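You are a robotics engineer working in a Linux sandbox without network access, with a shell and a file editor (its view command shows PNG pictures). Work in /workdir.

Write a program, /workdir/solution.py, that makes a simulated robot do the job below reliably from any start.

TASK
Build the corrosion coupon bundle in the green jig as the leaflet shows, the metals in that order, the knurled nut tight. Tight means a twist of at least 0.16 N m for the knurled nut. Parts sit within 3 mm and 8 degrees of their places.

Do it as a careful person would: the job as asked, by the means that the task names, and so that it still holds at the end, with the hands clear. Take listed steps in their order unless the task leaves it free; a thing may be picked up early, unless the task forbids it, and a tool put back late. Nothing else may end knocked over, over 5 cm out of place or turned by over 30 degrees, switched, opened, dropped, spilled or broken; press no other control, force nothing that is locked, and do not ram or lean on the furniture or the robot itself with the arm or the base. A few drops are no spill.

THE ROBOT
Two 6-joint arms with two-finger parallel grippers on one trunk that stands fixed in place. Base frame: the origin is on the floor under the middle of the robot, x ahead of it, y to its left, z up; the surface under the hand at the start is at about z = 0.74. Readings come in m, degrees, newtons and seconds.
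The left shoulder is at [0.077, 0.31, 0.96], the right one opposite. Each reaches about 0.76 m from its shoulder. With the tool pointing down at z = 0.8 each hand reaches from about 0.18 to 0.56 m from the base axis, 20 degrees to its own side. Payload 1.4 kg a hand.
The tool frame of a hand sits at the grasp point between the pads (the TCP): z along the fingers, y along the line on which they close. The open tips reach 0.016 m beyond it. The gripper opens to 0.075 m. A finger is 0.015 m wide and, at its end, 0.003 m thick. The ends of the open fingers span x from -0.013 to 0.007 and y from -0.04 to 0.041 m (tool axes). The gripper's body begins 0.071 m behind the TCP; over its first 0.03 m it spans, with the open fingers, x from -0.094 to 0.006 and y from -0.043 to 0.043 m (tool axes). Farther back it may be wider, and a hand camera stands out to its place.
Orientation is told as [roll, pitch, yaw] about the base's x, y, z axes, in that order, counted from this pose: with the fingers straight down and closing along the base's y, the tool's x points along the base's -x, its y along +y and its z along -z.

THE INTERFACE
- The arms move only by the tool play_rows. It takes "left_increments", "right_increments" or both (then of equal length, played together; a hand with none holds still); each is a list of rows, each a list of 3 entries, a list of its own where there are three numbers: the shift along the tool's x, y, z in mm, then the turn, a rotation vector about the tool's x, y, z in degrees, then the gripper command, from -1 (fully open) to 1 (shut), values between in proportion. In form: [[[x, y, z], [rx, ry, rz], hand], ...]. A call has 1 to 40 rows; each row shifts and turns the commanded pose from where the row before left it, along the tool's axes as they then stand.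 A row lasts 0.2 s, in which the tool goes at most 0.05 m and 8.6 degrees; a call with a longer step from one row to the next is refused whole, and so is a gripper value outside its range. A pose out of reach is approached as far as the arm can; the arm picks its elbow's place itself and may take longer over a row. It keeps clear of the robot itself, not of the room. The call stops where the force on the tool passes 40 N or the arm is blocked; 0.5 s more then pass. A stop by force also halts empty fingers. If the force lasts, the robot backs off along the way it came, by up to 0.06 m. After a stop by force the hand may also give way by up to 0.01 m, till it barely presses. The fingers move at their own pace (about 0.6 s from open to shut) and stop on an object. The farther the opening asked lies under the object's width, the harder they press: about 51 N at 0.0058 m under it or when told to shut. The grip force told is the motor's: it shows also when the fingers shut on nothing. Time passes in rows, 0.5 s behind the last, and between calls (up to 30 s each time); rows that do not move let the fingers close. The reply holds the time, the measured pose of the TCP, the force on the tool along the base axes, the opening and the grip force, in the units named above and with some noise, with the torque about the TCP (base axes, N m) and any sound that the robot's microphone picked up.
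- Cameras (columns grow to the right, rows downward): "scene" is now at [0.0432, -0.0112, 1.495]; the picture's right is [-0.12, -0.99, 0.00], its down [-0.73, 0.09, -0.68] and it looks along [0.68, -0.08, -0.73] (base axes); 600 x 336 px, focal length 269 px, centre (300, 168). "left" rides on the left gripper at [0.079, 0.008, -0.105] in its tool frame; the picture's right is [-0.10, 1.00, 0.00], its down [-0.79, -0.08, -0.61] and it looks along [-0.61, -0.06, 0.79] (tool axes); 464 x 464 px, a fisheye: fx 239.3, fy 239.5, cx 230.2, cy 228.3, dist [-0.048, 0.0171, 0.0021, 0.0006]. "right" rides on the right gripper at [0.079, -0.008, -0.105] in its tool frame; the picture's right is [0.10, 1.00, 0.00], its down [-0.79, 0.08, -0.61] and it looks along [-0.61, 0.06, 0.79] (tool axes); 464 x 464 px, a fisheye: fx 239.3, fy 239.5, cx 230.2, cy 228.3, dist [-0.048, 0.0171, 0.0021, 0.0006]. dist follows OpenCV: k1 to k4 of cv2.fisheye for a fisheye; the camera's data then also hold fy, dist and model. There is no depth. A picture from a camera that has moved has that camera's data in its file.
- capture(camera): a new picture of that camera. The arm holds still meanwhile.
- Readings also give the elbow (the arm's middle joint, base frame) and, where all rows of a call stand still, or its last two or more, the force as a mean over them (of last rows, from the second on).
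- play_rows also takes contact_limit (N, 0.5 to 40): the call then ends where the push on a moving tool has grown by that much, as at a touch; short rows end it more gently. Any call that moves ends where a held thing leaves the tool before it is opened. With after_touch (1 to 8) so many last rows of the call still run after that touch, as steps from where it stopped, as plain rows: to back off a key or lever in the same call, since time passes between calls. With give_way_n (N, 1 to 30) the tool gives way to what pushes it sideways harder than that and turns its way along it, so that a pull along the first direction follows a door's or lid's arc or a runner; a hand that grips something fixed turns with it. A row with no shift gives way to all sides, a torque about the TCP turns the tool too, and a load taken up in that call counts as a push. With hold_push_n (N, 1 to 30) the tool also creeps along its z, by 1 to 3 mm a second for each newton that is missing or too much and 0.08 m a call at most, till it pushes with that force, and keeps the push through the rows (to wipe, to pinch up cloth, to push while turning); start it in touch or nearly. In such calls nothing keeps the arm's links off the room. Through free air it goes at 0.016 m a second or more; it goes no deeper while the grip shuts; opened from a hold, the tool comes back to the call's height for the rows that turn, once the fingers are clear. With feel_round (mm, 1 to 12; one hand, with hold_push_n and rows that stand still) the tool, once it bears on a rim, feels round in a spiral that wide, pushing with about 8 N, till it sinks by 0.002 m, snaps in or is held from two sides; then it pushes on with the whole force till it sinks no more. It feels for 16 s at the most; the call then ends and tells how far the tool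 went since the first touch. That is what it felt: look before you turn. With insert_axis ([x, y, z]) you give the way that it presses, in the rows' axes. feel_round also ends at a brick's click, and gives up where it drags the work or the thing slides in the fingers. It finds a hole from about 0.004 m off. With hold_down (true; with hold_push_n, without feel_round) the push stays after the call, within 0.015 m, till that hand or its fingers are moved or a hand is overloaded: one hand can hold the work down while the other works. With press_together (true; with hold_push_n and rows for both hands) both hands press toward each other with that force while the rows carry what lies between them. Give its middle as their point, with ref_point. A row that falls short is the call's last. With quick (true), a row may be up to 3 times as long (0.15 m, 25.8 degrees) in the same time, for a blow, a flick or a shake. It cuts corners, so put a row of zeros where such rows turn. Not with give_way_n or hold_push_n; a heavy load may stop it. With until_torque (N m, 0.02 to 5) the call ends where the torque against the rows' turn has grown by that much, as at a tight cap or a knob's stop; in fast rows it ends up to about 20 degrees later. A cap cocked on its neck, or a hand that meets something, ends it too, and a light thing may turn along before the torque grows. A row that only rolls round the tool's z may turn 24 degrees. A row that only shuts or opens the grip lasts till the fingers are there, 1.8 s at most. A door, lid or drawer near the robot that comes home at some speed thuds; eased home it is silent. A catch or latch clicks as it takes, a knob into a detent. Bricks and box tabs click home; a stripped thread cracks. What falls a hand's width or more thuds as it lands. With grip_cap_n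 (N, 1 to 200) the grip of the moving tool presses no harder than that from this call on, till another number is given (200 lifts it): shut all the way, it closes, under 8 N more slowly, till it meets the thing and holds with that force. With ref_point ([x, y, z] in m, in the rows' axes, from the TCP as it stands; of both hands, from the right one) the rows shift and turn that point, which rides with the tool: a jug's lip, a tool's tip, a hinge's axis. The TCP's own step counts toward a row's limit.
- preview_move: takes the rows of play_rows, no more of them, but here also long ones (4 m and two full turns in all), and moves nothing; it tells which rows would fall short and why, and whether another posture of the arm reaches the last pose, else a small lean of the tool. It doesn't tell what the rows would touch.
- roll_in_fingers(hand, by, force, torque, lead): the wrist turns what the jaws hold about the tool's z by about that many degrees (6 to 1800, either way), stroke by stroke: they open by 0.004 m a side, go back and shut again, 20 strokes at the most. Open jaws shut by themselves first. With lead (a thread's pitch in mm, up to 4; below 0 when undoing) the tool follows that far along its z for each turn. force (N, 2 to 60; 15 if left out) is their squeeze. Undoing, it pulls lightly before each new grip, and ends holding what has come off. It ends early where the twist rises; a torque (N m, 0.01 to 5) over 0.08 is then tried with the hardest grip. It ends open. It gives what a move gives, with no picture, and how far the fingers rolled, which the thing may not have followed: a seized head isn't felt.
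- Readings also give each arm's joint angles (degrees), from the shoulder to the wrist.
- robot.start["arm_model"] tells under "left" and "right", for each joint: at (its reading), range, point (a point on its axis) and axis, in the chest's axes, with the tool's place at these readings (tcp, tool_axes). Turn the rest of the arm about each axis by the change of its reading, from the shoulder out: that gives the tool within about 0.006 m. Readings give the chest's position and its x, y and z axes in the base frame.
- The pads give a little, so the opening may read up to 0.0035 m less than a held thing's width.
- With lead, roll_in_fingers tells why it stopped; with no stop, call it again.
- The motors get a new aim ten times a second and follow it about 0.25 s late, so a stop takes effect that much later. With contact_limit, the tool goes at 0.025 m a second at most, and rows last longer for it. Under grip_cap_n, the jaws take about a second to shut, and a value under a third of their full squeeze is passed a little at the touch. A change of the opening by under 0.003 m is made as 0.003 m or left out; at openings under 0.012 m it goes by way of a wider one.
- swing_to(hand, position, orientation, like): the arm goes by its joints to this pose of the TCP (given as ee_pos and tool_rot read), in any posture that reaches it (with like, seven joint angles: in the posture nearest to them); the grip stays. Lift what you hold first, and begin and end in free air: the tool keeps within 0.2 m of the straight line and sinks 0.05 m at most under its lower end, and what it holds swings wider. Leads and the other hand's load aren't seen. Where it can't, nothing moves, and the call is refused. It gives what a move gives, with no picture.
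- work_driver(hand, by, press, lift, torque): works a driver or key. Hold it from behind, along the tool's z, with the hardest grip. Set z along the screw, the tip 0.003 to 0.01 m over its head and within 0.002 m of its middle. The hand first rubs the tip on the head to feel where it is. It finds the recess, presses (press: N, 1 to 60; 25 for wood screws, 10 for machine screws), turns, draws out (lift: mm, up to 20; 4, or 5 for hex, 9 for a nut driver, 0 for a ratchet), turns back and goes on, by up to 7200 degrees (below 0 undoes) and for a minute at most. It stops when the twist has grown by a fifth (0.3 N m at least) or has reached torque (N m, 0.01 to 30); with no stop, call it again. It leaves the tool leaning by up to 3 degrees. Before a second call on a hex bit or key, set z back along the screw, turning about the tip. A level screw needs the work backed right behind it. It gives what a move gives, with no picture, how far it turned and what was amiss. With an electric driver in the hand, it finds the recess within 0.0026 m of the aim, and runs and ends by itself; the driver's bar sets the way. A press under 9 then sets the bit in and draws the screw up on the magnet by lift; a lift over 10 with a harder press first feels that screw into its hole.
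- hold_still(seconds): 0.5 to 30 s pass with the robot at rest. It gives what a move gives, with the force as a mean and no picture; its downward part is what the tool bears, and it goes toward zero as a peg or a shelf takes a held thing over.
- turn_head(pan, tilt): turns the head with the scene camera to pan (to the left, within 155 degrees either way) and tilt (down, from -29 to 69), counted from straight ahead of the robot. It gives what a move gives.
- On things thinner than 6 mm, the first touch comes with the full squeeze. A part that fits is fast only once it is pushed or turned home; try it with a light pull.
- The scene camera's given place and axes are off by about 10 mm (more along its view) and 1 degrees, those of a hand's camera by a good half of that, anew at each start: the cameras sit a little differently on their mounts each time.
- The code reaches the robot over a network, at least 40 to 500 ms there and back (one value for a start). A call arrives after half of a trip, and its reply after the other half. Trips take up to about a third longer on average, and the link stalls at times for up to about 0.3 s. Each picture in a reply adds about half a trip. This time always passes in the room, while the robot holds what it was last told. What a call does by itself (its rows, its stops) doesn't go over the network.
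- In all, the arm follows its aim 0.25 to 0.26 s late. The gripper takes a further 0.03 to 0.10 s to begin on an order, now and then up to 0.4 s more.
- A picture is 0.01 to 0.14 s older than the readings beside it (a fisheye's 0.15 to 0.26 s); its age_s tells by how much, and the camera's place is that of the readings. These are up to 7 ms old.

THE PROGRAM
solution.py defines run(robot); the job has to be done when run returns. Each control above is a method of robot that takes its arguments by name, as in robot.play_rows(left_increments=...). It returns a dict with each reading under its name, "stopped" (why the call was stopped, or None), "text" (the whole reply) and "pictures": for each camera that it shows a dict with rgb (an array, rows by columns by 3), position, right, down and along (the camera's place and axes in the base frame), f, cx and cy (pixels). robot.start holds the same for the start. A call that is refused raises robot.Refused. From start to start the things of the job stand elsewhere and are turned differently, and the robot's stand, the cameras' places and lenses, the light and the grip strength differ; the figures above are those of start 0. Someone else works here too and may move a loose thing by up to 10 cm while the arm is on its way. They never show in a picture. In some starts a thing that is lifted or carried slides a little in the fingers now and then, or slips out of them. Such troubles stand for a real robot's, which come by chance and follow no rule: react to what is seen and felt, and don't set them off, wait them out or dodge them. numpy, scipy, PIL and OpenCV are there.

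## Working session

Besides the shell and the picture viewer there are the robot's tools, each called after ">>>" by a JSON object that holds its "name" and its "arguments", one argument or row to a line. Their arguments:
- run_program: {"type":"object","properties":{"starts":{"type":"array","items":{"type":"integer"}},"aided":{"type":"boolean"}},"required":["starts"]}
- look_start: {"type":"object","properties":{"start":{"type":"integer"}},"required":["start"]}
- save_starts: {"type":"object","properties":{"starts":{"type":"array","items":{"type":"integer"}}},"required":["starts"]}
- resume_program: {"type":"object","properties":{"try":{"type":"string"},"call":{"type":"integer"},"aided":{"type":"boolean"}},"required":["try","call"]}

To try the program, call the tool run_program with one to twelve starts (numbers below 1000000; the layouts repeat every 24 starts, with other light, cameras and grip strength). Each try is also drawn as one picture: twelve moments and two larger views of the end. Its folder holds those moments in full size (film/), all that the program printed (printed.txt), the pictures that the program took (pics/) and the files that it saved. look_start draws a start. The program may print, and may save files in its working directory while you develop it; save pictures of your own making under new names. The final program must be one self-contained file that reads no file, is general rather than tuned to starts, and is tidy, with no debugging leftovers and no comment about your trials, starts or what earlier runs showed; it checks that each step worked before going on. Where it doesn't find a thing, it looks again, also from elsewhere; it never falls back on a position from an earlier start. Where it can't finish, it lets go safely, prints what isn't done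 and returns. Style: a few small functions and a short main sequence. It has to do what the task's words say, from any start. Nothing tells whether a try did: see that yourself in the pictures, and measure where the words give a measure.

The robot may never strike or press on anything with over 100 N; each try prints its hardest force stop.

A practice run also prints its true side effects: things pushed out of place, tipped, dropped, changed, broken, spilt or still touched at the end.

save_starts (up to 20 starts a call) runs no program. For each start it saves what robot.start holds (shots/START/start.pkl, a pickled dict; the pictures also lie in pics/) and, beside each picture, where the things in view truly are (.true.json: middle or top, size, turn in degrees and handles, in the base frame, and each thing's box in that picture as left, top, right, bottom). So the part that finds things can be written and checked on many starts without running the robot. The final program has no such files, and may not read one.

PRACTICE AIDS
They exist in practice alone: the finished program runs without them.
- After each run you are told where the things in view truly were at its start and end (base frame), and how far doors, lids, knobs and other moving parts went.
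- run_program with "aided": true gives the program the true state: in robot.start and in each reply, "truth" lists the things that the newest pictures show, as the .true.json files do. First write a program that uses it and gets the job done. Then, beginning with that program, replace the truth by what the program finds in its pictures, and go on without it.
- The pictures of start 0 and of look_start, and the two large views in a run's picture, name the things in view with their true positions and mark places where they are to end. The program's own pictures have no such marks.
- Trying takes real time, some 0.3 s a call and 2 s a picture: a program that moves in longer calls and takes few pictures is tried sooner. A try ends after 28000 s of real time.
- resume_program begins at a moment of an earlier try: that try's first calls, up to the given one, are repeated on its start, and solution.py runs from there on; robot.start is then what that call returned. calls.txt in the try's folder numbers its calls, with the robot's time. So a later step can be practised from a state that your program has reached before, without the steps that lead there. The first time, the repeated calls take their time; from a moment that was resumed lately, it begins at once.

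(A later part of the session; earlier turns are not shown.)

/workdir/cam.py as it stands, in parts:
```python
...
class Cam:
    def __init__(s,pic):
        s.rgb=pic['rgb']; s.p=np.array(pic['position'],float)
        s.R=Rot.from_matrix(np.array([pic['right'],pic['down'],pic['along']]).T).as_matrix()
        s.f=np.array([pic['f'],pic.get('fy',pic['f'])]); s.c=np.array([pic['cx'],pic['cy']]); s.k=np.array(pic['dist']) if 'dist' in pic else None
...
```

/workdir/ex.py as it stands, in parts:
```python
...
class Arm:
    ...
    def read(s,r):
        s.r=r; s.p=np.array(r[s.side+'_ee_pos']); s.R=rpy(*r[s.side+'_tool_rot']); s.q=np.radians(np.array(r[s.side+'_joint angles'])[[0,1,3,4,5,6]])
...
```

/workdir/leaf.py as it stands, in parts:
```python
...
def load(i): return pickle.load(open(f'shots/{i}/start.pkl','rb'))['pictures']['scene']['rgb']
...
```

View /workdir/v/a.png

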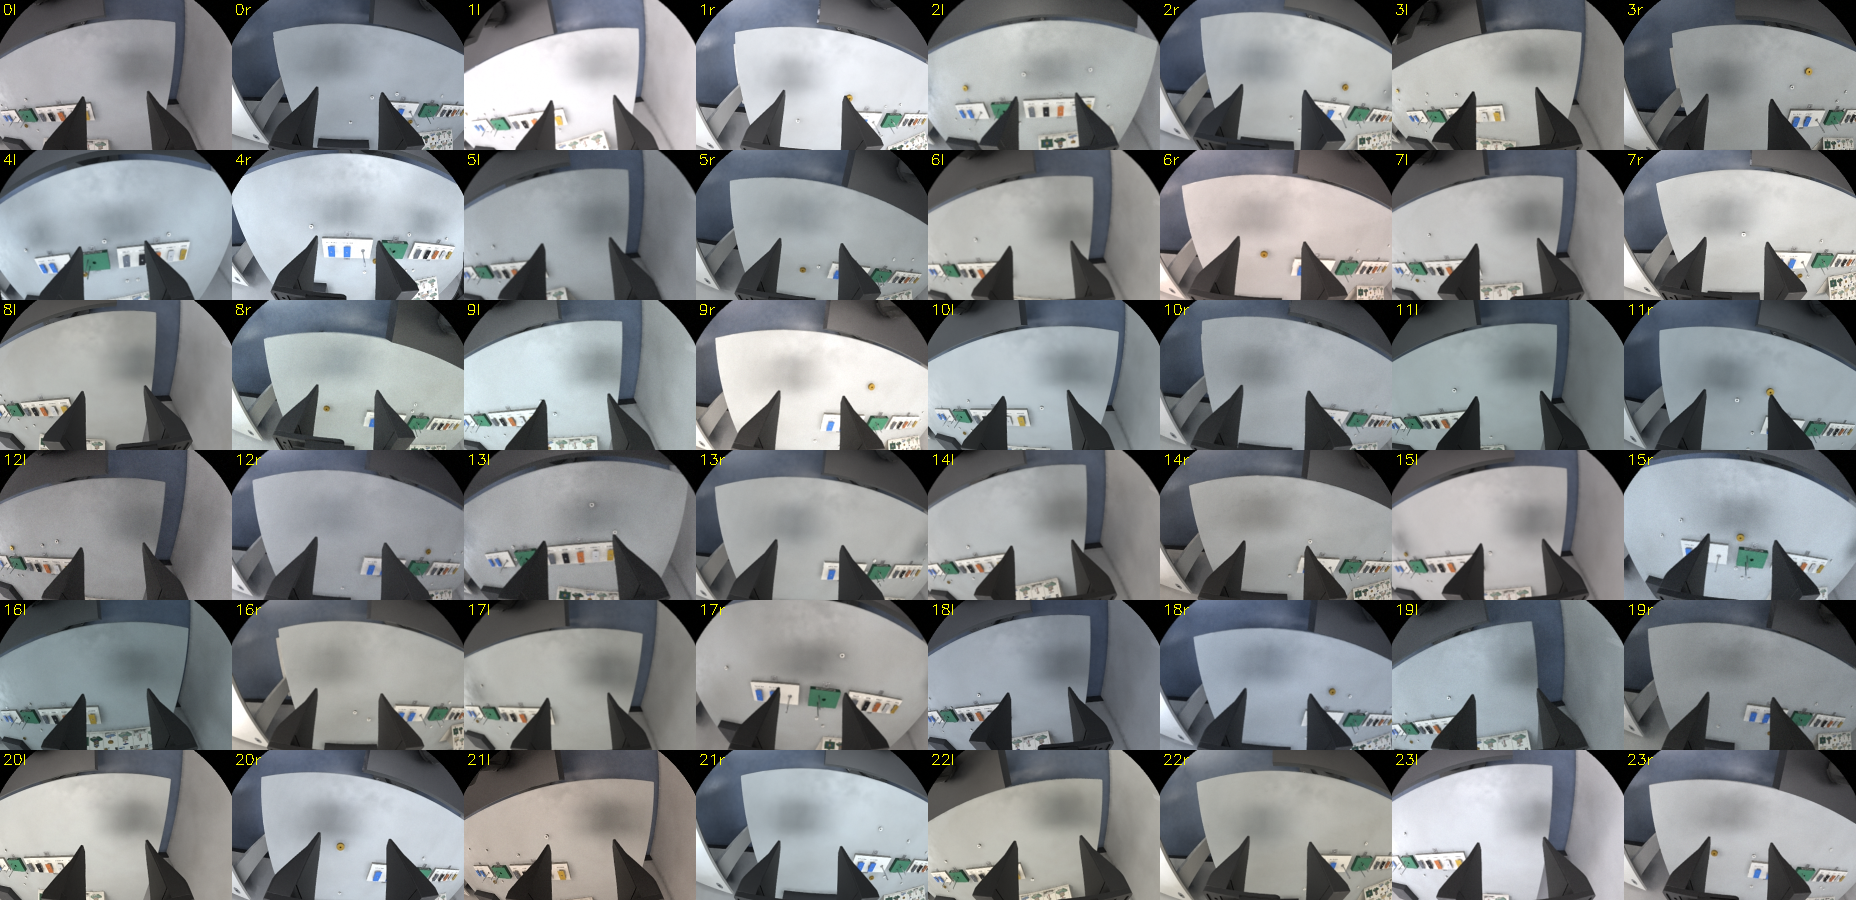

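```bash
cd /workdir; ls; ls runs
```

```text
__pycache__
ba.pkl
ba.py
cam.py
ex.py
fing.py
kin.py
leaf.py
mk.py
mont.py
pics
reach.py
runs
shots
solution.py
start0
t1.py
t2.py
t3.py
t4.py
tr.py
und.py
v
zoom.py
003_start9
004_start0
005_start0
006_start0
```

```bash
mkdir -p /workdir/src; cd /workdir; cat > src/p1_geometry.py <<'E'
import cv2
import numpy as np
from scipy.ndimage import gaussian_filter1d
from scipy.spatial.transform import Rotation

MM = 1e-3
DEG = np.pi / 180
TABLE_Z = 0.74
UP = np.array([0.0, 0.0, 1.0])


class Trouble(Exception):
    """A step that cannot be finished."""


# ---------------------------------------------------------------- geometry

def pose(R=None, p=(0, 0, 0)):
    T = np.eye(4)
    if R is not None:
        T[:3, :3] = R
    T[:3, 3] = p
    return T


def turn(vector):
    return cv2.Rodrigues(np.asarray(vector, float))[0]


def turn_of(R):
    return Rotation.from_matrix(R).as_rotvec()


def inv(T):
    return pose(T[:3, :3].T, -T[:3, :3].T @ T[:3, 3])


def apply(T, points):
    return np.asarray(points, float) @ T[:3, :3].T + T[:3, 3]


def shifted(T, by):
    return pose(T[:3, :3], T[:3, 3] + by)


def nudged(T, x):
    """T shifted by x[:3] and turned about its own origin by x[3:6]."""
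    return pose(turn(x[3:6]) @ T[:3, :3], T[:3, 3] + x[:3])


def gap(A, B):
    """The nudge that takes pose B to pose A."""
    return np.r_[A[:3, 3] - B[:3, 3], turn_of(A[:3, :3] @ B[:3, :3].T)]


def unit(v):
    return v / (np.linalg.norm(v, axis=-1, keepdims=True) + 1e-12)


def heading(angle):
    return np.array([np.cos(angle), np.sin(angle), 0.0])


def wrap(angle, period=2 * np.pi):
    return (angle + period / 2) % period - period / 2


def tool_axes(yaw, lean, roll=0.0):
    """Fingers leaning from straight down towards the heading yaw."""
    return turn(UP * yaw) @ turn([0, -lean, 0]) @ turn(UP * roll) @ np.diag([-1.0, 1.0, -1.0])


# ---------------------------------------------------------------- pictures

class View:
    """A picture, its lens and the pose T of its camera."""

    def __init__(self, picture):
        self.rgb = np.asarray(picture["rgb"], np.float32)
        axes = np.array([picture["right"], picture["down"], picture["along"]], float).T
        self.T = pose(Rotation.from_matrix(axes).as_matrix(), picture["position"])
        self.f = np.array([picture["f"], picture.get("fy", picture["f"])])
        self.c = np.array([picture["cx"], picture["cy"]])
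        self.k = picture.get("dist")
        self.free = np.ones(self.rgb.shape[:2], np.uint8)
        if self.k is not None:
            v, u = np.indices(self.free.shape)
            self.free[np.hypot(u - self.c[0], v - self.c[1]) > 1.04 * self.f[0]] = 0
        self.free[:3] = self.free[-3:] = self.free[:, :3] = self.free[:, -3:] = 0

    def stretch(self, angle):
        a, k = angle * angle, self.k
        return 1 + a * (k[0] + a * (k[1] + a * (k[2] + a * k[3])))

    def lens(self, X):
        if self.k is None:
            return X[..., :2] / np.maximum(X[..., 2:], 1e-3) * self.f + self.c
        r = np.hypot(X[..., 0], X[..., 1]) + 1e-12
        angle = np.minimum(np.arctan2(r, X[..., 2]), 1.6)
        return X[..., :2] * (angle * self.stretch(angle) / r)[..., None] * self.f + self.c

    def pixels(self, points, T=None):
        return self.lens(apply(inv(self.T if T is None else T), points))

    def rays(self, uv):
        m = (np.asarray(uv, float) - self.c) / self.f
        depth = np.ones(m.shape[:-1] + (1,))
        if self.k is not None:
            angle = radius = np.linalg.norm(m, axis=-1, keepdims=True) + 1e-12
            for _ in range(6):
                angle = radius / self.stretch(angle)
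            m, depth = m * np.sin(angle) / radius, np.cos(angle)
        return unit(np.concatenate([m, depth], -1)) @ self.T[:3, :3].T

    def on_level(self, uv, z):
        rays = self.rays(uv)
        return self.T[:3, 3] + rays * (z - self.T[2, 3]) / np.minimum(rays[..., 2:], -1e-3)

    def sample(self, uv, image=None, how=cv2.INTER_LINEAR):
        image = self.rgb if image is None else image
        flat = np.asarray(uv, np.float32).reshape(-1, 2)
        padded = np.resize(flat, (len(flat) // 512 + 1, 512, 2))
        values = cv2.remap(image, padded, None, how).reshape((-1,) + image.shape[2:])
        return values[:len(flat)].reshape(np.shape(uv)[:-1] + image.shape[2:])

    def shows(self, uv):
        return self.sample(uv, self.free, cv2.INTER_NEAREST) > 0

    def hide(self, points, margin=3):
        """Leave out of use the part of the picture behind the hull of these points."""
        hull = cv2.convexHull(np.round(self.pixels(points)).astype(np.int32))
        cv2.fillConvexPoly(self.free, hull, 0)
        cv2.polylines(self.free, [hull], True, 0, 2 * margin)


# An outline is an array of edge samples: a point and the edge's direction there.

def line(a, b, n, trim=0.06):
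    a, b = np.asarray(a, float), np.asarray(b, float)
    points = a + np.linspace(trim, 1 - trim, n)[:, None] * (b - a)
    return np.stack([points, np.tile(unit(b - a), (n, 1))], 1)


def loop(corners, z, spacing):
    pairs = zip(corners, np.roll(corners, -1, 0))
    return np.vstack([line([*a, z], [*b, z], max(3, int(np.linalg.norm(b - a) / spacing)), 0.12 / max(1, np.linalg.norm(b - a) / 0.025))
                      for a, b in pairs])


def arc(centre, radius, n, middle=0.0, span=2 * np.pi):
    a = middle + span * ((np.arange(n) + 0.5) / n - 0.5)
    out = np.c_[np.cos(a), np.sin(a), 0 * a]
    return np.stack([np.asarray(centre) + radius * out, np.cross(UP, out)], 1)


def flanks(foot, top, radius, eye, n):
    """The two sides of a cylinder as seen from eye."""
    side = radius * unit(np.cross(np.subtract(top, foot), np.subtract(foot, eye)))
    return np.vstack([line(foot - side, top - side, n, 0), line(top + side, foot + side, n, 0)])


def placed(T, outline):
    return np.stack([apply(T, outline[:, 0]), outline[:, 1] @ T[:3, :3].T], 1)


def rectangle(x0, x1, y0, y1):
    return np.array([(x0, y0), (x1, y0), (x1, y1), (x0, y1)], float)


def drawn(view, outline):
    """Pixels of an outline and the normals to it in the picture."""
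    uv = view.pixels(outline[:, 0])
    along = unit(view.pixels(outline[:, 0] + 1e-4 * outline[:, 1]) - uv)
    return uv, np.c_[-along[:, 1], along[:, 0]]


def find_edges(view, uv, normals, reach):
    """Per sample: distance along the normal to the best edge, its strength, its step in brightness."""
    steps = np.arange(-reach - 2, reach + 2.01, 0.5)
    along = np.c_[normals[:, 1], -normals[:, 0]]
    spots = uv[:, None] + steps[:, None] * normals[:, None]
    profile = sum(view.sample(spots + k * along[:, None]) for k in (-0.8, 0, 0.8)) / 3
    slope = 2 * gaussian_filter1d(profile, 1.2, axis=1, order=1)
    size = np.linalg.norm(slope, axis=2)
    peak = np.zeros(size.shape)
    peak[:, 4:-4] = (size[:, 4:-4] >= size[:, 5:-3]) & (size[:, 4:-4] > size[:, 3:-5])
    peak *= size * np.exp(-0.5 * (steps / (0.7 * reach)) ** 2)
    rows, best = np.arange(len(uv)), np.clip(peak.argmax(1), 1, len(steps) - 2)
    a, b, c = (size[rows, best + k] for k in (-1, 0, 1))
    distance = steps[best] + 0.25 * (a - c) / np.minimum(a - 2 * b + c, -1e-6)
    return distance, b * (peak[rows, best] > 0), slope[rows, best].sum(1) / (np.sqrt(3) * b + 1e-6)


def fit_edges(shots, spread, x=None, reaches=(4, 3, 2, 2), faint=4.0):
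    """Fit parameters x (prior: 0 +- spread) so that outlines lie on the pictures' edges.

    shots: pairs of a view and a function from x to the outline in the view's frame.
    Returns x, its covariance and the share of the samples that lie on an edge.
    """
    n = len(spread)
    x = np.r_[np.zeros(n) if x is None else x, 0.0]
    spread = np.r_[spread, 0.15]
    for reach in reaches:
        rows, errors, weights = [], [], []
        for view, outline_of in shots:
            uv, normals = drawn(view, outline_of(x[:n]))
            seen = view.shows(uv)
            if not seen.any():
                continue
            uv, normals = uv[seen], normals[seen]
            distance, strength, step = find_edges(view, uv, normals, reach)
            moves = [((view.pixels(outline_of(x[:n] + d)[seen, 0]) - uv) * normals).sum(1) / 1e-3
                     for d in np.diag(spread[:n]) * 1e-3]
            rows.append(np.array(moves + [step * spread[n]]).T)
            errors.append(distance - step * x[n])
            weights.append(strength ** 2 / (strength ** 2 + (2 * faint) ** 2) * (strength > faint))
        if not rows:
            return x[:n], np.diag(spread[:n] ** 2), 0.0
        J, error, weight = np.vstack(rows), np.concatenate(errors), np.concatenate(weights)
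        dx = np.zeros(n + 1)
        for width in reach * np.array([0.6, 0.4, 0.3, 0.2, 0.2]):
            w = weight / (1 + ((error - J @ dx) / width) ** 2) ** 2 / 0.4 ** 2
            H = J.T @ (J * w[:, None]) + np.eye(n + 1)
            dx = np.linalg.solve(H, J.T @ (w * error) - x / spread)
        x = x + dx * spread
    share = np.mean((np.abs(error - J @ dx) < 0.7) & (weight > 0))
    return x[:n], (np.linalg.inv(H) * np.outer(spread, spread))[:n, :n], share


def edge_maps(view, blur):
    """For eight directions of the normal, how much of an edge lies near each pixel."""
    smooth = cv2.GaussianBlur(view.rgb, (0, 0), 0.8)
    gx, gy = cv2.Sobel(smooth, cv2.CV_32F, 1, 0), cv2.Sobel(smooth, cv2.CV_32F, 0, 1)
    maps = []
    for a in np.arange(8) * np.pi / 8:
        c, s = np.float32(np.cos(a)), np.float32(np.sin(a))
        m = np.linalg.norm(gx * c + gy * s, axis=2) - 1.5 * np.linalg.norm(gy * c - gx * s, axis=2)
        m = np.clip(m / 80, 0, 1) * view.free
        maps.append(cv2.GaussianBlur(m, (0, 0), blur) - cv2.GaussianBlur(m, (0, 0), 4 * blur))
    return np.array(maps)


def search_pose(view, outline, spread, blurs=(4.0, 2.0, 1.0)):
    """The nudge of the camera, within about spread, that best lays an outline on the picture."""
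    uv, normals = drawn(view, outline)
    seen = view.shows(uv)
    if seen.sum() < 10:
        return np.zeros(6)
    keep = np.flatnonzero(seen)[::max(1, seen.sum() // 150)]
    points = outline[keep, 0]
    bins = np.round(np.arctan2(normals[keep, 1], normals[keep, 0]) / (np.pi / 8)).astype(int) % 8
    random = np.random.default_rng(0)
    best = np.zeros((1, 6))
    top = np.array(view.free.shape[::-1]) - 1
    for level, blur in enumerate(blurs):
        maps = edge_maps(view, blur)
        for step in range(3):
            first = level == step == 0
            width = 1.0 if first else 0.35 * 0.72 ** (3 * level + step)
            tries = best[random.integers(len(best), size=3000 if first else 700)]
            tries = np.vstack([best, tries + random.normal(size=tries.shape) * spread * width])
            axes = Rotation.from_rotvec(tries[:, 3:]).as_matrix() @ view.T[:3, :3]
            uv = view.lens((points - (view.T[:3, 3] + tries[:, :3])[:, None]) @ axes)
            uv = np.clip(np.round(uv).astype(int), 0, top)
            score = maps[bins, uv[..., 1], uv[..., 0]].mean(1) * (1 - 0.004 * ((tries / spread) ** 2).sum(1))
            best = tries[np.argsort(-score)[:24 if level == 0 else 8]]
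    return best[0]
E
cat > src/p2_kit.py <<'E'


# ---------------------------------------------------------------- the kit
# Kit frame: the origin is on the table under the jig's pocket, x away from the robot, y to its left.

JIG = rectangle(-40, 40, -55, 55) * MM
JIG_TOP = 20 * MM
RACKS = [rectangle(-45.7, 45.5, 89, 381) * MM, rectangle(-45.7, 45.5, -277, -93) * MM]
RACK_TOP = 14 * MM
PINS = np.array([[-16, -20.7, 0], [16, -20.7, 0]]) * MM
PIN_TOP = 90 * MM
POCKET = np.array([heading(k * np.pi / 3)[:2] for k in range(6)]) * 7.85 * MM
PLATE = rectangle(-25.5, 25.5, -12.7, 12.7) * MM
PLATE_THICK = 3 * MM
PEG_TOP = 27 * MM
COUPON_PEGS = [np.array([6, 119 + 58 * k, 27]) * MM for k in range(5)]
END_PLATE_PEGS = [np.array([6, -185 - 58 * k, 27]) * MM for k in range(2)]
ROD_STAND = np.array([6, -125, 3]) * MM


class Kit:
    """The fixed jig and racks, and what is known to stand on them."""

    def __init__(self):
        self.pegs = COUPON_PEGS + END_PLATE_PEGS
        self.stack_top = None

    def outline(self, eye):
        parts = [loop(JIG, JIG_TOP, 4 * MM)] + [loop(rack, RACK_TOP, 7 * MM) for rack in RACKS]
        parts += [flanks(pin + UP * 0.028, pin + UP * 0.084, 2.5 * MM, eye, 10) for pin in PINS]
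        parts += [loop(PLATE + peg[:2], PEG_TOP, 6 * MM) for peg in self.pegs]
        if self.stack_top is None:
            parts.append(loop(POCKET, JIG_TOP, 2 * MM))
        for side in (-1, 1):
            if side * eye[1] > 0.085:
                parts.append(line([-0.04, side * 0.055, 0], [0.04, side * 0.055, 0], 12))
        outline = np.vstack(parts)
        return outline[np.linalg.norm(outline[:, 0] - eye, axis=1) < max(0.33, 2 * eye[2])]


def green_spots(view):
    """Centres of green patches, the largest first, each with its area in pixels."""
    rgb = cv2.GaussianBlur(view.rgb, (0, 0), 1)
    rgb = rgb / np.median(rgb[rgb.max(2) > 70], axis=0)
    green = (rgb[..., 1] > 1.5 * rgb[..., 0]) & (rgb[..., 1] > 1.12 * rgb[..., 2]) & (rgb[..., 1] > 0.25)
    green = cv2.morphologyEx(green.astype(np.uint8) * view.free, cv2.MORPH_CLOSE, np.ones((3, 3)))
    _, _, stats, centres = cv2.connectedComponentsWithStats(green)
    return [(centres[k], stats[k, 4]) for k in 1 + np.argsort(-stats[1:, 4])]


def kit_in_scene(view, kit):
    """The kit's pose in the frame of the view, or None."""
    def outline_at(x):
        return placed(pose(turn(UP * x[2]), [x[0], x[1], 0]), outline)

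    outline = kit.outline(np.array([-0.45, 0, 0.75]))
    maps = edge_maps(view, 1.0).max(0)
    best = (0.3, None)
    for centre, area in green_spots(view)[:3]:
        spot = view.on_level(centre, JIG_TOP)
        tries = [np.array([spot[0] + dx, spot[1], yaw * DEG]) for dx in (-0.004, 0, 0.004, 0.008) for yaw in range(-180, 180)]
        first = max(tries, key=lambda x: view.sample(view.pixels(outline_at(x)[:, 0]), maps).mean())
        x, _, share = fit_edges([(view, lambda x: outline_at(first + x))], [0.01, 0.01, 0.05], reaches=(3, 2, 2))
        if area > 100 and share > best[0]:
            best = (share, first + x)
    return None if best[1] is None else pose(turn(UP * best[1][2]), [*best[1][:2], 0])
E
cat > t5.py <<'E'
exec(open('src/p1_geometry.py').read()+open('src/p2_kit.py').read())
import pickle,json,time
for i in range(24):
    st=pickle.load(open(f'shots/{i}/start.pkl','rb'));v=View(st['pictures']['scene']);v.T[2,3]-=.74
    t=time.time();T=kit_in_scene(v,Kit())
    rod=[t['centre'] for c in ['scene','left','right'] for t in json.load(open(f'shots/{i}/pics/000_{c}.true.json'))['things'] if t['name']=='tie rod'][0]
    print(i,None if T is None else (np.round((T[:2,3]-[.505,rod[1]+.125])*1000),round(turn_of(T[:3,:3])[2]/DEG,1)),[a for c,a in green_spots(v)[:2]],round(time.time()-t,1))
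E
python3 t5.py
```

```text
0 (array([-6., -5.]), np.float64(0.7)) [np.int32(617), np.int32(1)] 0.4
1 (array([17., 13.]), np.float64(0.3)) [np.int32(391), np.int32(2)] 0.3
2 (array([-29.,  11.]), np.float64(-0.0)) [np.int32(585)] 0.2
3 (array([-21.,  -6.]), np.float64(-0.7)) [np.int32(327)] 0.2
4 (array([  6., -15.]), np.float64(-0.4)) [np.int32(426)] 0.2
5 (array([18., -6.]), np.float64(0.3)) [np.int32(298), np.int32(2)] 0.3
6 (array([-16.,  18.]), np.float64(0.0)) [np.int32(299)] 0.2
7 (array([-1.,  1.]), np.float64(0.4)) [np.int32(311)] 0.2
8 (array([7., 1.]), np.float64(-0.6)) [np.int32(400)] 0.2
9 (array([-13., -16.]), np.float64(0.7)) [np.int32(561), np.int32(19)] 0.3
10 (array([9., 0.]), np.float64(-0.1)) [np.int32(350), np.int32(3)] 0.3
11 (array([ 0., 16.]), np.float64(0.4)) [np.int32(574), np.int32(12)] 0.3
12 (array([-9., -1.]), np.float64(1.1)) [np.int32(481), np.int32(12)] 0.4
13 (array([-3., -3.]), np.float64(-0.2)) [np.int32(515)] 0.2
14 (array([ 5., 17.]), np.float64(0.0)) [np.int32(639), np.int32(14)] 0.3
15 (array([-19.,  -5.]), np.float64(0.4)) [np.int32(346)] 0.2
16 (array([-6., -3.]), np.float64(0.6)) [np.int32(398)] 0.2
17 (array([ 3., 11.]), np.float64(-1.4)) [np.int32(332), np.int32(7)] 0.3
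18 (array([ 15., -12.]), np.float64(0.9)) [np.int32(560), np.int32(16)] 0.4
19 (array([19., -2.]), np.float64(0.0)) [np.int32(430), np.int32(6)] 0.3
20 (array([7., 2.]), np.float64(-0.7)) [np.int32(317)] 0.2
21 (array([ 21., -11.]), np.float64(1.2)) [np.int32(399), np.int32(1)] 0.3
22 (array([11., 11.]), np.float64(-0.2)) [np.int32(349), np.int32(7)] 0.3
23 (array([23.,  5.]), np.float64(0.7)) [np.int32(600), np.int32(4)] 0.3
```

```bash
cd /workdir; ls; ls src runs; cat src/p1_geometry.py
```

```text
__pycache__
ba.pkl
ba.py
cam.py
ex.py
fing.py
kin.py
leaf.py
mk.py
mont.py
pics
reach.py
runs
shots
solution.py
src
start0
t1.py
t2.py
t3.py
t4.py
t5.py
tr.py
und.py
v
zoom.py
runs:
003_start9
004_start0
005_start0
006_start0

src:
p1_geometry.py
p2_kit.py
import cv2
import numpy as np
from scipy.ndimage import gaussian_filter1d
from scipy.spatial.transform import Rotation

MM = 1e-3
DEG = np.pi / 180
TABLE_Z = 0.74
UP = np.array([0.0, 0.0, 1.0])


class Trouble(Exception):
    """A step that cannot be finished."""


# ---------------------------------------------------------------- geometry

def pose(R=None, p=(0, 0, 0)):
    T = np.eye(4)
    if R is not None:
        T[:3, :3] = R
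    T[:3, 3] = p
    return T


def turn(vector):
    return cv2.Rodrigues(np.asarray(vector, float))[0]


def turn_of(R):
    return Rotation.from_matrix(R).as_rotvec()


def inv(T):
    return pose(T[:3, :3].T, -T[:3, :3].T @ T[:3, 3])


def apply(T, points):
    return np.asarray(points, float) @ T[:3, :3].T + T[:3, 3]


def shifted(T, by):
    return pose(T[:3, :3], T[:3, 3] + by)


def nudged(T, x):
    """T shifted by x[:3] and turned about its own origin by x[3:6]."""
    return pose(turn(x[3:6]) @ T[:3, :3], T[:3, 3] + x[:3])


def gap(A, B):
    """The nudge that takes pose B to pose A."""
    return np.r_[A[:3, 3] - B[:3, 3], turn_of(A[:3, :3] @ B[:3, :3].T)]


def unit(v):
    return v / (np.linalg.norm(v, axis=-1, keepdims=True) + 1e-12)


def heading(angle):
    return np.array([np.cos(angle), np.sin(angle), 0.0])


def wrap(angle, period=2 * np.pi):
    return (angle + period / 2) % period - period / 2


def tool_axes(yaw, lean, roll=0.0):
    """Fingers leaning from straight down towards the heading yaw."""
    return turn(UP * yaw) @ turn([0, -lean, 0]) @ turn(UP * roll) @ np.diag([-1.0, 1.0, -1.0])


# ---------------------------------------------------------------- pictures

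class View:
    """A picture, its lens and the pose T of its camera."""

    def __init__(self, picture):
        self.rgb = np.asarray(picture["rgb"], np.float32)
        axes = np.array([picture["right"], picture["down"], picture["along"]], float).T
        self.T = pose(Rotation.from_matrix(axes).as_matrix(), picture["position"])
        self.f = np.array([picture["f"], picture.get("fy", picture["f"])])
        self.c = np.array([picture["cx"], picture["cy"]])
        self.k = picture.get("dist")
        self.free = np.ones(self.rgb.shape[:2], np.uint8)
        if self.k is not None:
            v, u = np.indices(self.free.shape)
            self.free[np.hypot(u - self.c[0], v - self.c[1]) > 1.04 * self.f[0]] = 0
        self.free[:3] = self.free[-3:] = self.free[:, :3] = self.free[:, -3:] = 0

    def stretch(self, angle):
        a, k = angle * angle, self.k
        return 1 + a * (k[0] + a * (k[1] + a * (k[2] + a * k[3])))

    def lens(self, X):
        if self.k is None:
            return X[..., :2] / np.maximum(X[..., 2:], 1e-3) * self.f + self.c
        r = np.hypot(X[..., 0], X[..., 1]) + 1e-12
        angle = np.minimum(np.arctan2(r, X[..., 2]), 1.6)
        return X[..., :2] * (angle * self.stretch(angle) / r)[..., None] * self.f + self.c

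    def pixels(self, points, T=None):
        return self.lens(apply(inv(self.T if T is None else T), points))

    def rays(self, uv):
        m = (np.asarray(uv, float) - self.c) / self.f
        depth = np.ones(m.shape[:-1] + (1,))
        if self.k is not None:
            angle = radius = np.linalg.norm(m, axis=-1, keepdims=True) + 1e-12
            for _ in range(6):
                angle = radius / self.stretch(angle)
            m, depth = m * np.sin(angle) / radius, np.cos(angle)
        return unit(np.concatenate([m, depth], -1)) @ self.T[:3, :3].T

    def on_level(self, uv, z):
        rays = self.rays(uv)
        return self.T[:3, 3] + rays * (z - self.T[2, 3]) / np.minimum(rays[..., 2:], -1e-3)

    def sample(self, uv, image=None, how=cv2.INTER_LINEAR):
        image = self.rgb if image is None else image
        flat = np.asarray(uv, np.float32).reshape(-1, 2)
        padded = np.resize(flat, (len(flat) // 512 + 1, 512, 2))
        values = cv2.remap(image, padded, None, how).reshape((-1,) + image.shape[2:])
        return values[:len(flat)].reshape(np.shape(uv)[:-1] + image.shape[2:])

    def shows(self, uv):
        return self.sample(uv, self.free, cv2.INTER_NEAREST) > 0

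    def hide(self, points, margin=3):
        """Leave out of use the part of the picture behind the hull of these points."""
        hull = cv2.convexHull(np.round(self.pixels(points)).astype(np.int32))
        cv2.fillConvexPoly(self.free, hull, 0)
        cv2.polylines(self.free, [hull], True, 0, 2 * margin)


# An outline is an array of edge samples: a point and the edge's direction there.

def line(a, b, n, trim=0.06):
    a, b = np.asarray(a, float), np.asarray(b, float)
    points = a + np.linspace(trim, 1 - trim, n)[:, None] * (b - a)
    return np.stack([points, np.tile(unit(b - a), (n, 1))], 1)


def loop(corners, z, spacing):
    pairs = zip(corners, np.roll(corners, -1, 0))
    return np.vstack([line([*a, z], [*b, z], max(3, int(np.linalg.norm(b - a) / spacing)), 0.12 / max(1, np.linalg.norm(b - a) / 0.025))
                      for a, b in pairs])


def arc(centre, radius, n, middle=0.0, span=2 * np.pi):
    a = middle + span * ((np.arange(n) + 0.5) / n - 0.5)
    out = np.c_[np.cos(a), np.sin(a), 0 * a]
    return np.stack([np.asarray(centre) + radius * out, np.cross(UP, out)], 1)


def flanks(foot, top, radius, eye, n):
    """The two sides of a cylinder as seen from eye."""
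    side = radius * unit(np.cross(np.subtract(top, foot), np.subtract(foot, eye)))
    return np.vstack([line(foot - side, top - side, n, 0), line(top + side, foot + side, n, 0)])


def placed(T, outline):
    return np.stack([apply(T, outline[:, 0]), outline[:, 1] @ T[:3, :3].T], 1)


def rectangle(x0, x1, y0, y1):
    return np.array([(x0, y0), (x1, y0), (x1, y1), (x0, y1)], float)


def drawn(view, outline):
    """Pixels of an outline and the normals to it in the picture."""
    uv = view.pixels(outline[:, 0])
    along = unit(view.pixels(outline[:, 0] + 1e-4 * outline[:, 1]) - uv)
    return uv, np.c_[-along[:, 1], along[:, 0]]


def find_edges(view, uv, normals, reach):
    """Per sample: distance along the normal to the best edge, its strength, its step in brightness."""
    steps = np.arange(-reach - 2, reach + 2.01, 0.5)
    along = np.c_[normals[:, 1], -normals[:, 0]]
    spots = uv[:, None] + steps[:, None] * normals[:, None]
    profile = sum(view.sample(spots + k * along[:, None]) for k in (-0.8, 0, 0.8)) / 3
    slope = 2 * gaussian_filter1d(profile, 1.2, axis=1, order=1)
    size = np.linalg.norm(slope, axis=2)
    peak = np.zeros(size.shape)
    peak[:, 4:-4] = (size[:, 4:-4] >= size[:, 5:-3]) & (size[:, 4:-4] > size[:, 3:-5])
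    peak *= size * np.exp(-0.5 * (steps / (0.7 * reach)) ** 2)
    rows, best = np.arange(len(uv)), np.clip(peak.argmax(1), 1, len(steps) - 2)
    a, b, c = (size[rows, best + k] for k in (-1, 0, 1))
    distance = steps[best] + 0.25 * (a - c) / np.minimum(a - 2 * b + c, -1e-6)
    return distance, b * (peak[rows, best] > 0), slope[rows, best].sum(1) / (np.sqrt(3) * b + 1e-6)


def fit_edges(shots, spread, x=None, reaches=(4, 3, 2, 2), faint=4.0):
    """Fit parameters x (prior: 0 +- spread) so that outlines lie on the pictures' edges.

    shots: pairs of a view and a function from x to the outline in the view's frame.
    Returns x, its covariance and the share of the samples that lie on an edge.
    """
    n = len(spread)
    x = np.r_[np.zeros(n) if x is None else x, 0.0]
    spread = np.r_[spread, 0.15]
    for reach in reaches:
        rows, errors, weights = [], [], []
        for view, outline_of in shots:
            uv, normals = drawn(view, outline_of(x[:n]))
            seen = view.shows(uv)
            if not seen.any():
                continue
            uv, normals = uv[seen], normals[seen]
            distance, strength, step = find_edges(view, uv, normals, reach)
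            moves = [((view.pixels(outline_of(x[:n] + d)[seen, 0]) - uv) * normals).sum(1) / 1e-3
                     for d in np.diag(spread[:n]) * 1e-3]
            rows.append(np.array(moves + [step * spread[n]]).T)
            errors.append(distance - step * x[n])
            weights.append(strength ** 2 / (strength ** 2 + (2 * faint) ** 2) * (strength > faint))
        if not rows:
            return x[:n], np.diag(spread[:n] ** 2), 0.0
        J, error, weight = np.vstack(rows), np.concatenate(errors), np.concatenate(weights)
        dx = np.zeros(n + 1)
        for width in reach * np.array([0.6, 0.4, 0.3, 0.2, 0.2]):
            w = weight / (1 + ((error - J @ dx) / width) ** 2) ** 2 / 0.4 ** 2
            H = J.T @ (J * w[:, None]) + np.eye(n + 1)
            dx = np.linalg.solve(H, J.T @ (w * error) - x / spread)
        x = x + dx * spread
    share = np.mean((np.abs(error - J @ dx) < 0.7) & (weight > 0))
    return x[:n], (np.linalg.inv(H) * np.outer(spread, spread))[:n, :n], share


def edge_maps(view, blur):
    """For eight directions of the normal, how much of an edge lies near each pixel."""
    smooth = cv2.GaussianBlur(view.rgb, (0, 0), 0.8)
    gx, gy = cv2.Sobel(smooth, cv2.CV_32F, 1, 0), cv2.Sobel(smooth, cv2.CV_32F, 0, 1)
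    maps = []
    for a in np.arange(8) * np.pi / 8:
        c, s = np.float32(np.cos(a)), np.float32(np.sin(a))
        m = np.linalg.norm(gx * c + gy * s, axis=2) - 1.5 * np.linalg.norm(gy * c - gx * s, axis=2)
        m = np.clip(m / 80, 0, 1) * view.free
        maps.append(cv2.GaussianBlur(m, (0, 0), blur) - cv2.GaussianBlur(m, (0, 0), 4 * blur))
    return np.array(maps)


def search_pose(view, outline, spread, blurs=(4.0, 2.0, 1.0)):
    """The nudge of the camera, within about spread, that best lays an outline on the picture."""
    uv, normals = drawn(view, outline)
    seen = view.shows(uv)
    if seen.sum() < 10:
        return np.zeros(6)
    keep = np.flatnonzero(seen)[::max(1, seen.sum() // 150)]
    points = outline[keep, 0]
    bins = np.round(np.arctan2(normals[keep, 1], normals[keep, 0]) / (np.pi / 8)).astype(int) % 8
    random = np.random.default_rng(0)
    best = np.zeros((1, 6))
    top = np.array(view.free.shape[::-1]) - 1
    for level, blur in enumerate(blurs):
        maps = edge_maps(view, blur)
        for step in range(3):
            first = level == step == 0
            width = 1.0 if first else 0.35 * 0.72 ** (3 * level + step)
            tries = best[random.integers(len(best), size=3000 if first else 700)]
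            tries = np.vstack([best, tries + random.normal(size=tries.shape) * spread * width])
            axes = Rotation.from_rotvec(tries[:, 3:]).as_matrix() @ view.T[:3, :3]
            uv = view.lens((points - (view.T[:3, 3] + tries[:, :3])[:, None]) @ axes)
            uv = np.clip(np.round(uv).astype(int), 0, top)
            score = maps[bins, uv[..., 1], uv[..., 0]].mean(1) * (1 - 0.004 * ((tries / spread) ** 2).sum(1))
            best = tries[np.argsort(-score)[:24 if level == 0 else 8]]
    return best[0]
```

```bash
cd /workdir; cat src/p2_kit.py; cat kin.py; cat ex.py; cat solution.py
```

```text
# ---------------------------------------------------------------- the kit
# Kit frame: the origin is on the table under the jig's pocket, x away from the robot, y to its left.

JIG = rectangle(-40, 40, -55, 55) * MM
JIG_TOP = 20 * MM
RACKS = [rectangle(-45.7, 45.5, 89, 381) * MM, rectangle(-45.7, 45.5, -277, -93) * MM]
RACK_TOP = 14 * MM
PINS = np.array([[-16, -20.7, 0], [16, -20.7, 0]]) * MM
PIN_TOP = 90 * MM
POCKET = np.array([heading(k * np.pi / 3)[:2] for k in range(6)]) * 7.85 * MM
PLATE = rectangle(-25.5, 25.5, -12.7, 12.7) * MM
PLATE_THICK = 3 * MM
PEG_TOP = 27 * MM
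COUPON_PEGS = [np.array([6, 119 + 58 * k, 27]) * MM for k in range(5)]
END_PLATE_PEGS = [np.array([6, -185 - 58 * k, 27]) * MM for k in range(2)]
ROD_STAND = np.array([6, -125, 3]) * MM


class Kit:
    """The fixed jig and racks, and what is known to stand on them."""

    def __init__(self):
        self.pegs = COUPON_PEGS + END_PLATE_PEGS
        self.stack_top = None

    def outline(self, eye):
        parts = [loop(JIG, JIG_TOP, 4 * MM)] + [loop(rack, RACK_TOP, 7 * MM) for rack in RACKS]
        parts += [flanks(pin + UP * 0.028, pin + UP * 0.084, 2.5 * MM, eye, 10) for pin in PINS]
        parts += [loop(PLATE + peg[:2], PEG_TOP, 6 * MM) for peg in self.pegs]
        if self.stack_top is None:
            parts.append(loop(POCKET, JIG_TOP, 2 * MM))
        for side in (-1, 1):
            if side * eye[1] > 0.085:
                parts.append(line([-0.04, side * 0.055, 0], [0.04, side * 0.055, 0], 12))
        outline = np.vstack(parts)
        return outline[np.linalg.norm(outline[:, 0] - eye, axis=1) < max(0.33, 2 * eye[2])]


def green_spots(view):
    """Centres of green patches, the largest first, each with its area in pixels."""
    rgb = cv2.GaussianBlur(view.rgb, (0, 0), 1)
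    rgb = rgb / np.median(rgb[rgb.max(2) > 70], axis=0)
    green = (rgb[..., 1] > 1.5 * rgb[..., 0]) & (rgb[..., 1] > 1.12 * rgb[..., 2]) & (rgb[..., 1] > 0.25)
    green = cv2.morphologyEx(green.astype(np.uint8) * view.free, cv2.MORPH_CLOSE, np.ones((3, 3)))
    _, _, stats, centres = cv2.connectedComponentsWithStats(green)
    return [(centres[k], stats[k, 4]) for k in 1 + np.argsort(-stats[1:, 4])]


def kit_in_scene(view, kit):
    """The kit's pose in the frame of the view, or None."""
    def outline_at(x):
        return placed(pose(turn(UP * x[2]), [x[0], x[1], 0]), outline)

    outline = kit.outline(np.array([-0.45, 0, 0.75]))
    maps = edge_maps(view, 1.0).max(0)
    best = (0.3, None)
    for centre, area in green_spots(view)[:3]:
        spot = view.on_level(centre, JIG_TOP)
        tries = [np.array([spot[0] + dx, spot[1], yaw * DEG]) for dx in (-0.004, 0, 0.004, 0.008) for yaw in range(-180, 180)]
        first = max(tries, key=lambda x: view.sample(view.pixels(outline_at(x)[:, 0]), maps).mean())
        x, _, share = fit_edges([(view, lambda x: outline_at(first + x))], [0.01, 0.01, 0.05], reaches=(3, 2, 2))
        if area > 100 and share > best[0]:
            best = (share, first + x)
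    return None if best[1] is None else pose(turn(UP * best[1][2]), [*best[1][:2], 0])
import numpy as np, pickle
from scipy.spatial.transform import Rotation as Rot
R0=np.diag([-1.,1,-1])
def rpy(r,p,y): return Rot.from_euler('xyz',[r,p,y],degrees=True).as_matrix()@R0
def rot(ax,a):
    K=np.array([[0,-ax[2],ax[1]],[ax[2],0,-ax[0]],[-ax[1],ax[0],0]])
    return np.eye(3)+np.sin(a)*K+(1-np.cos(a))*K@K
class Kin:
    def __init__(s,start,side):
        m=start['arm_model'][side]; idx=[0,1,3,4,5,6]
        c=np.array(start['chest position'])
        s.q0=np.radians(np.array(m['at'])[idx]); s.lim=np.radians(np.array(m['range'])[idx])
        s.pt=np.array(m['point'])[idx]+c; s.ax=np.array(m['axis'])[idx]; s.ax/=np.linalg.norm(s.ax,axis=1)[:,None]
        s.p0=np.array(m['tcp'])+c; s.R0=Rot.from_matrix(np.array(m['tool_axes']).T).as_matrix()
    def fk(s,q,jac=False):
        R=np.eye(3);t=np.zeros(3);A=[];P=[]
        for i in range(6):
            A.append(R@s.ax[i]);P.append(R@s.pt[i]+t)
            Ri=rot(s.ax[i],q[i]-s.q0[i]); t=t+R@(s.pt[i]-Ri@s.pt[i]); R=R@Ri
        p=R@s.p0+t; Rt=R@s.R0
        if not jac: return p,Rt
        A=np.array(A);P=np.array(P)
        return p,Rt,np.vstack([np.cross(A,p-P).T,A.T]),P
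    def ik(s,p,R,q=None,lim=True):
        q=s.q0.copy() if q is None else q.copy()
        for it in range(60):
            pp,RR,J,_=s.fk(q,True)
            e=np.r_[p-pp,0.2*Rot.from_matrix(R@RR.T).as_rotvec()]
            if np.linalg.norm(e)<1e-5:break
            J[3:]*=0.2
            dq=J.T@np.linalg.solve(J@J.T+1e-5*np.eye(6),e)
            q+=dq*min(1,0.3/np.abs(dq).max())
            if lim:q=np.clip(q,s.lim[:,0],s.lim[:,1])
        return q,np.linalg.norm(e)
if __name__=='__main__':
    st=pickle.load(open('shots/0/start.pkl','rb'))
    log=pickle.load(open('runs/004_start0/log.pkl','rb'))
    for side in ['left','right']:
        k=Kin(st,side)
        for r in log:
            q=np.radians(np.array(r[side+'_joint angles'])[[0,1,3,4,5,6]])
            p,R=k.fk(q); print(side,np.round((p-r[side+'_ee_pos'])*1000,1),np.round(Rot.from_matrix(R@rpy(*r[side+'_tool_rot']).T).as_rotvec(degrees=True),2))
    for r in log[6:8]: print(r['truth'])
import numpy as np, os, sys, pickle, time
from kin import *
class Arm:
    def __init__(s,robot,side,log):
        s.robot,s.side,s.log=robot,side,log
        s.k=Kin(robot.start,side) if 'arm_model' in robot.start else None
        s.read(robot.start); s.cp,s.cR=s.p.copy(),s.R.copy(); s.g=-1
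    def read(s,r):
        s.r=r; s.p=np.array(r[s.side+'_ee_pos']); s.R=rpy(*r[s.side+'_tool_rot']); s.q=np.radians(np.array(r[s.side+'_joint angles'])[[0,1,3,4,5,6]])
    def rows(s,p,R,step=0.03,turn=7):
        rv=Rot.from_matrix(s.cR.T@R).as_rotvec()
        n=int(max(1,np.ceil(np.linalg.norm(p-s.cp)/step),np.ceil(np.degrees(np.linalg.norm(rv))/turn)))
        out=[];d=(p-s.cp)/n
        for i in range(n):
            Ri=s.cR@Rot.from_rotvec(rv*i/n).as_matrix()
            out.append([(Ri.T@d*1000).tolist(),np.degrees(rv/n).tolist(),s.g])
        return out
    def go(s,p,R,step=0.03,wait=0,**k):
        p=np.array(p,float)
        rows=s.rows(p,R,step)+[[[0,0,0],[0,0,0],s.g]]*wait
        r=s.robot.play_rows(**{s.side+'_increments':rows},**k)
        s.cp,s.cR=p,R; s.read(r)
        qc,e=s.k.ik(p,R,s.q)
        s.log.append(('go',s.side,p,R,r))
        print(s.side,'t',r['t'],'cmd',np.round(p,4),'err',np.round((s.p-p)*1000,1),'dq',np.round(np.degrees(s.q-qc),2),'F',r[s.side+'_contact_force'],'q',np.round(np.degrees(s.q),1),r['stopped'],'w',r[s.side+'_width'])
        return r
    def cap(s):
        r=s.robot.capture(camera=s.side); s.log.append(('cap',s.side,s.r,r)); return r
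import sys; sys.path.insert(0,'/workdir')
from ex import *
def run(robot):
    log=[('start',robot.start)]
    L,Rr=Arm(robot,'left',log),Arm(robot,'right',log)
    # finger side view
    Rr.go([0.40,-0.02,0.93],rpy(0,0,0),wait=2)
    L.go([0.40,0.25,0.98],rpy(0,-40,-90))
    L.go([0.45,0.09,0.98],rpy(0,-45,-90),wait=2); L.cap()
    Rr.g=1; Rr.go([0.40,-0.02,0.93],rpy(0,0,0),wait=5); L.cap(); Rr.cap()
    Rr.go([0.40,-0.02,0.93],rpy(0,0,80),wait=5); L.cap()
    Rr.g=0;Rr.go([0.40,-0.02,0.93],rpy(0,0,80),wait=5); L.cap(); Rr.cap()
    L.go([0.40,0.3,1.0],rpy(0,-20,-40))
    c=np.array([0.505,-0.05,0.875]);R=rpy(0,-25,30)
    Rr.go(c,R); Rr.cap(); Rr.cap()
    for ax in range(3):
        e=np.eye(3)[ax]*.001
        for d in [2,4,6,8,10,8,6,4,2,0,-2,-4,-2,0]:
            Rr.go(c+d*e,R,wait=1); Rr.cap()
    pickle.dump(log,open('log.pkl','wb'))
```

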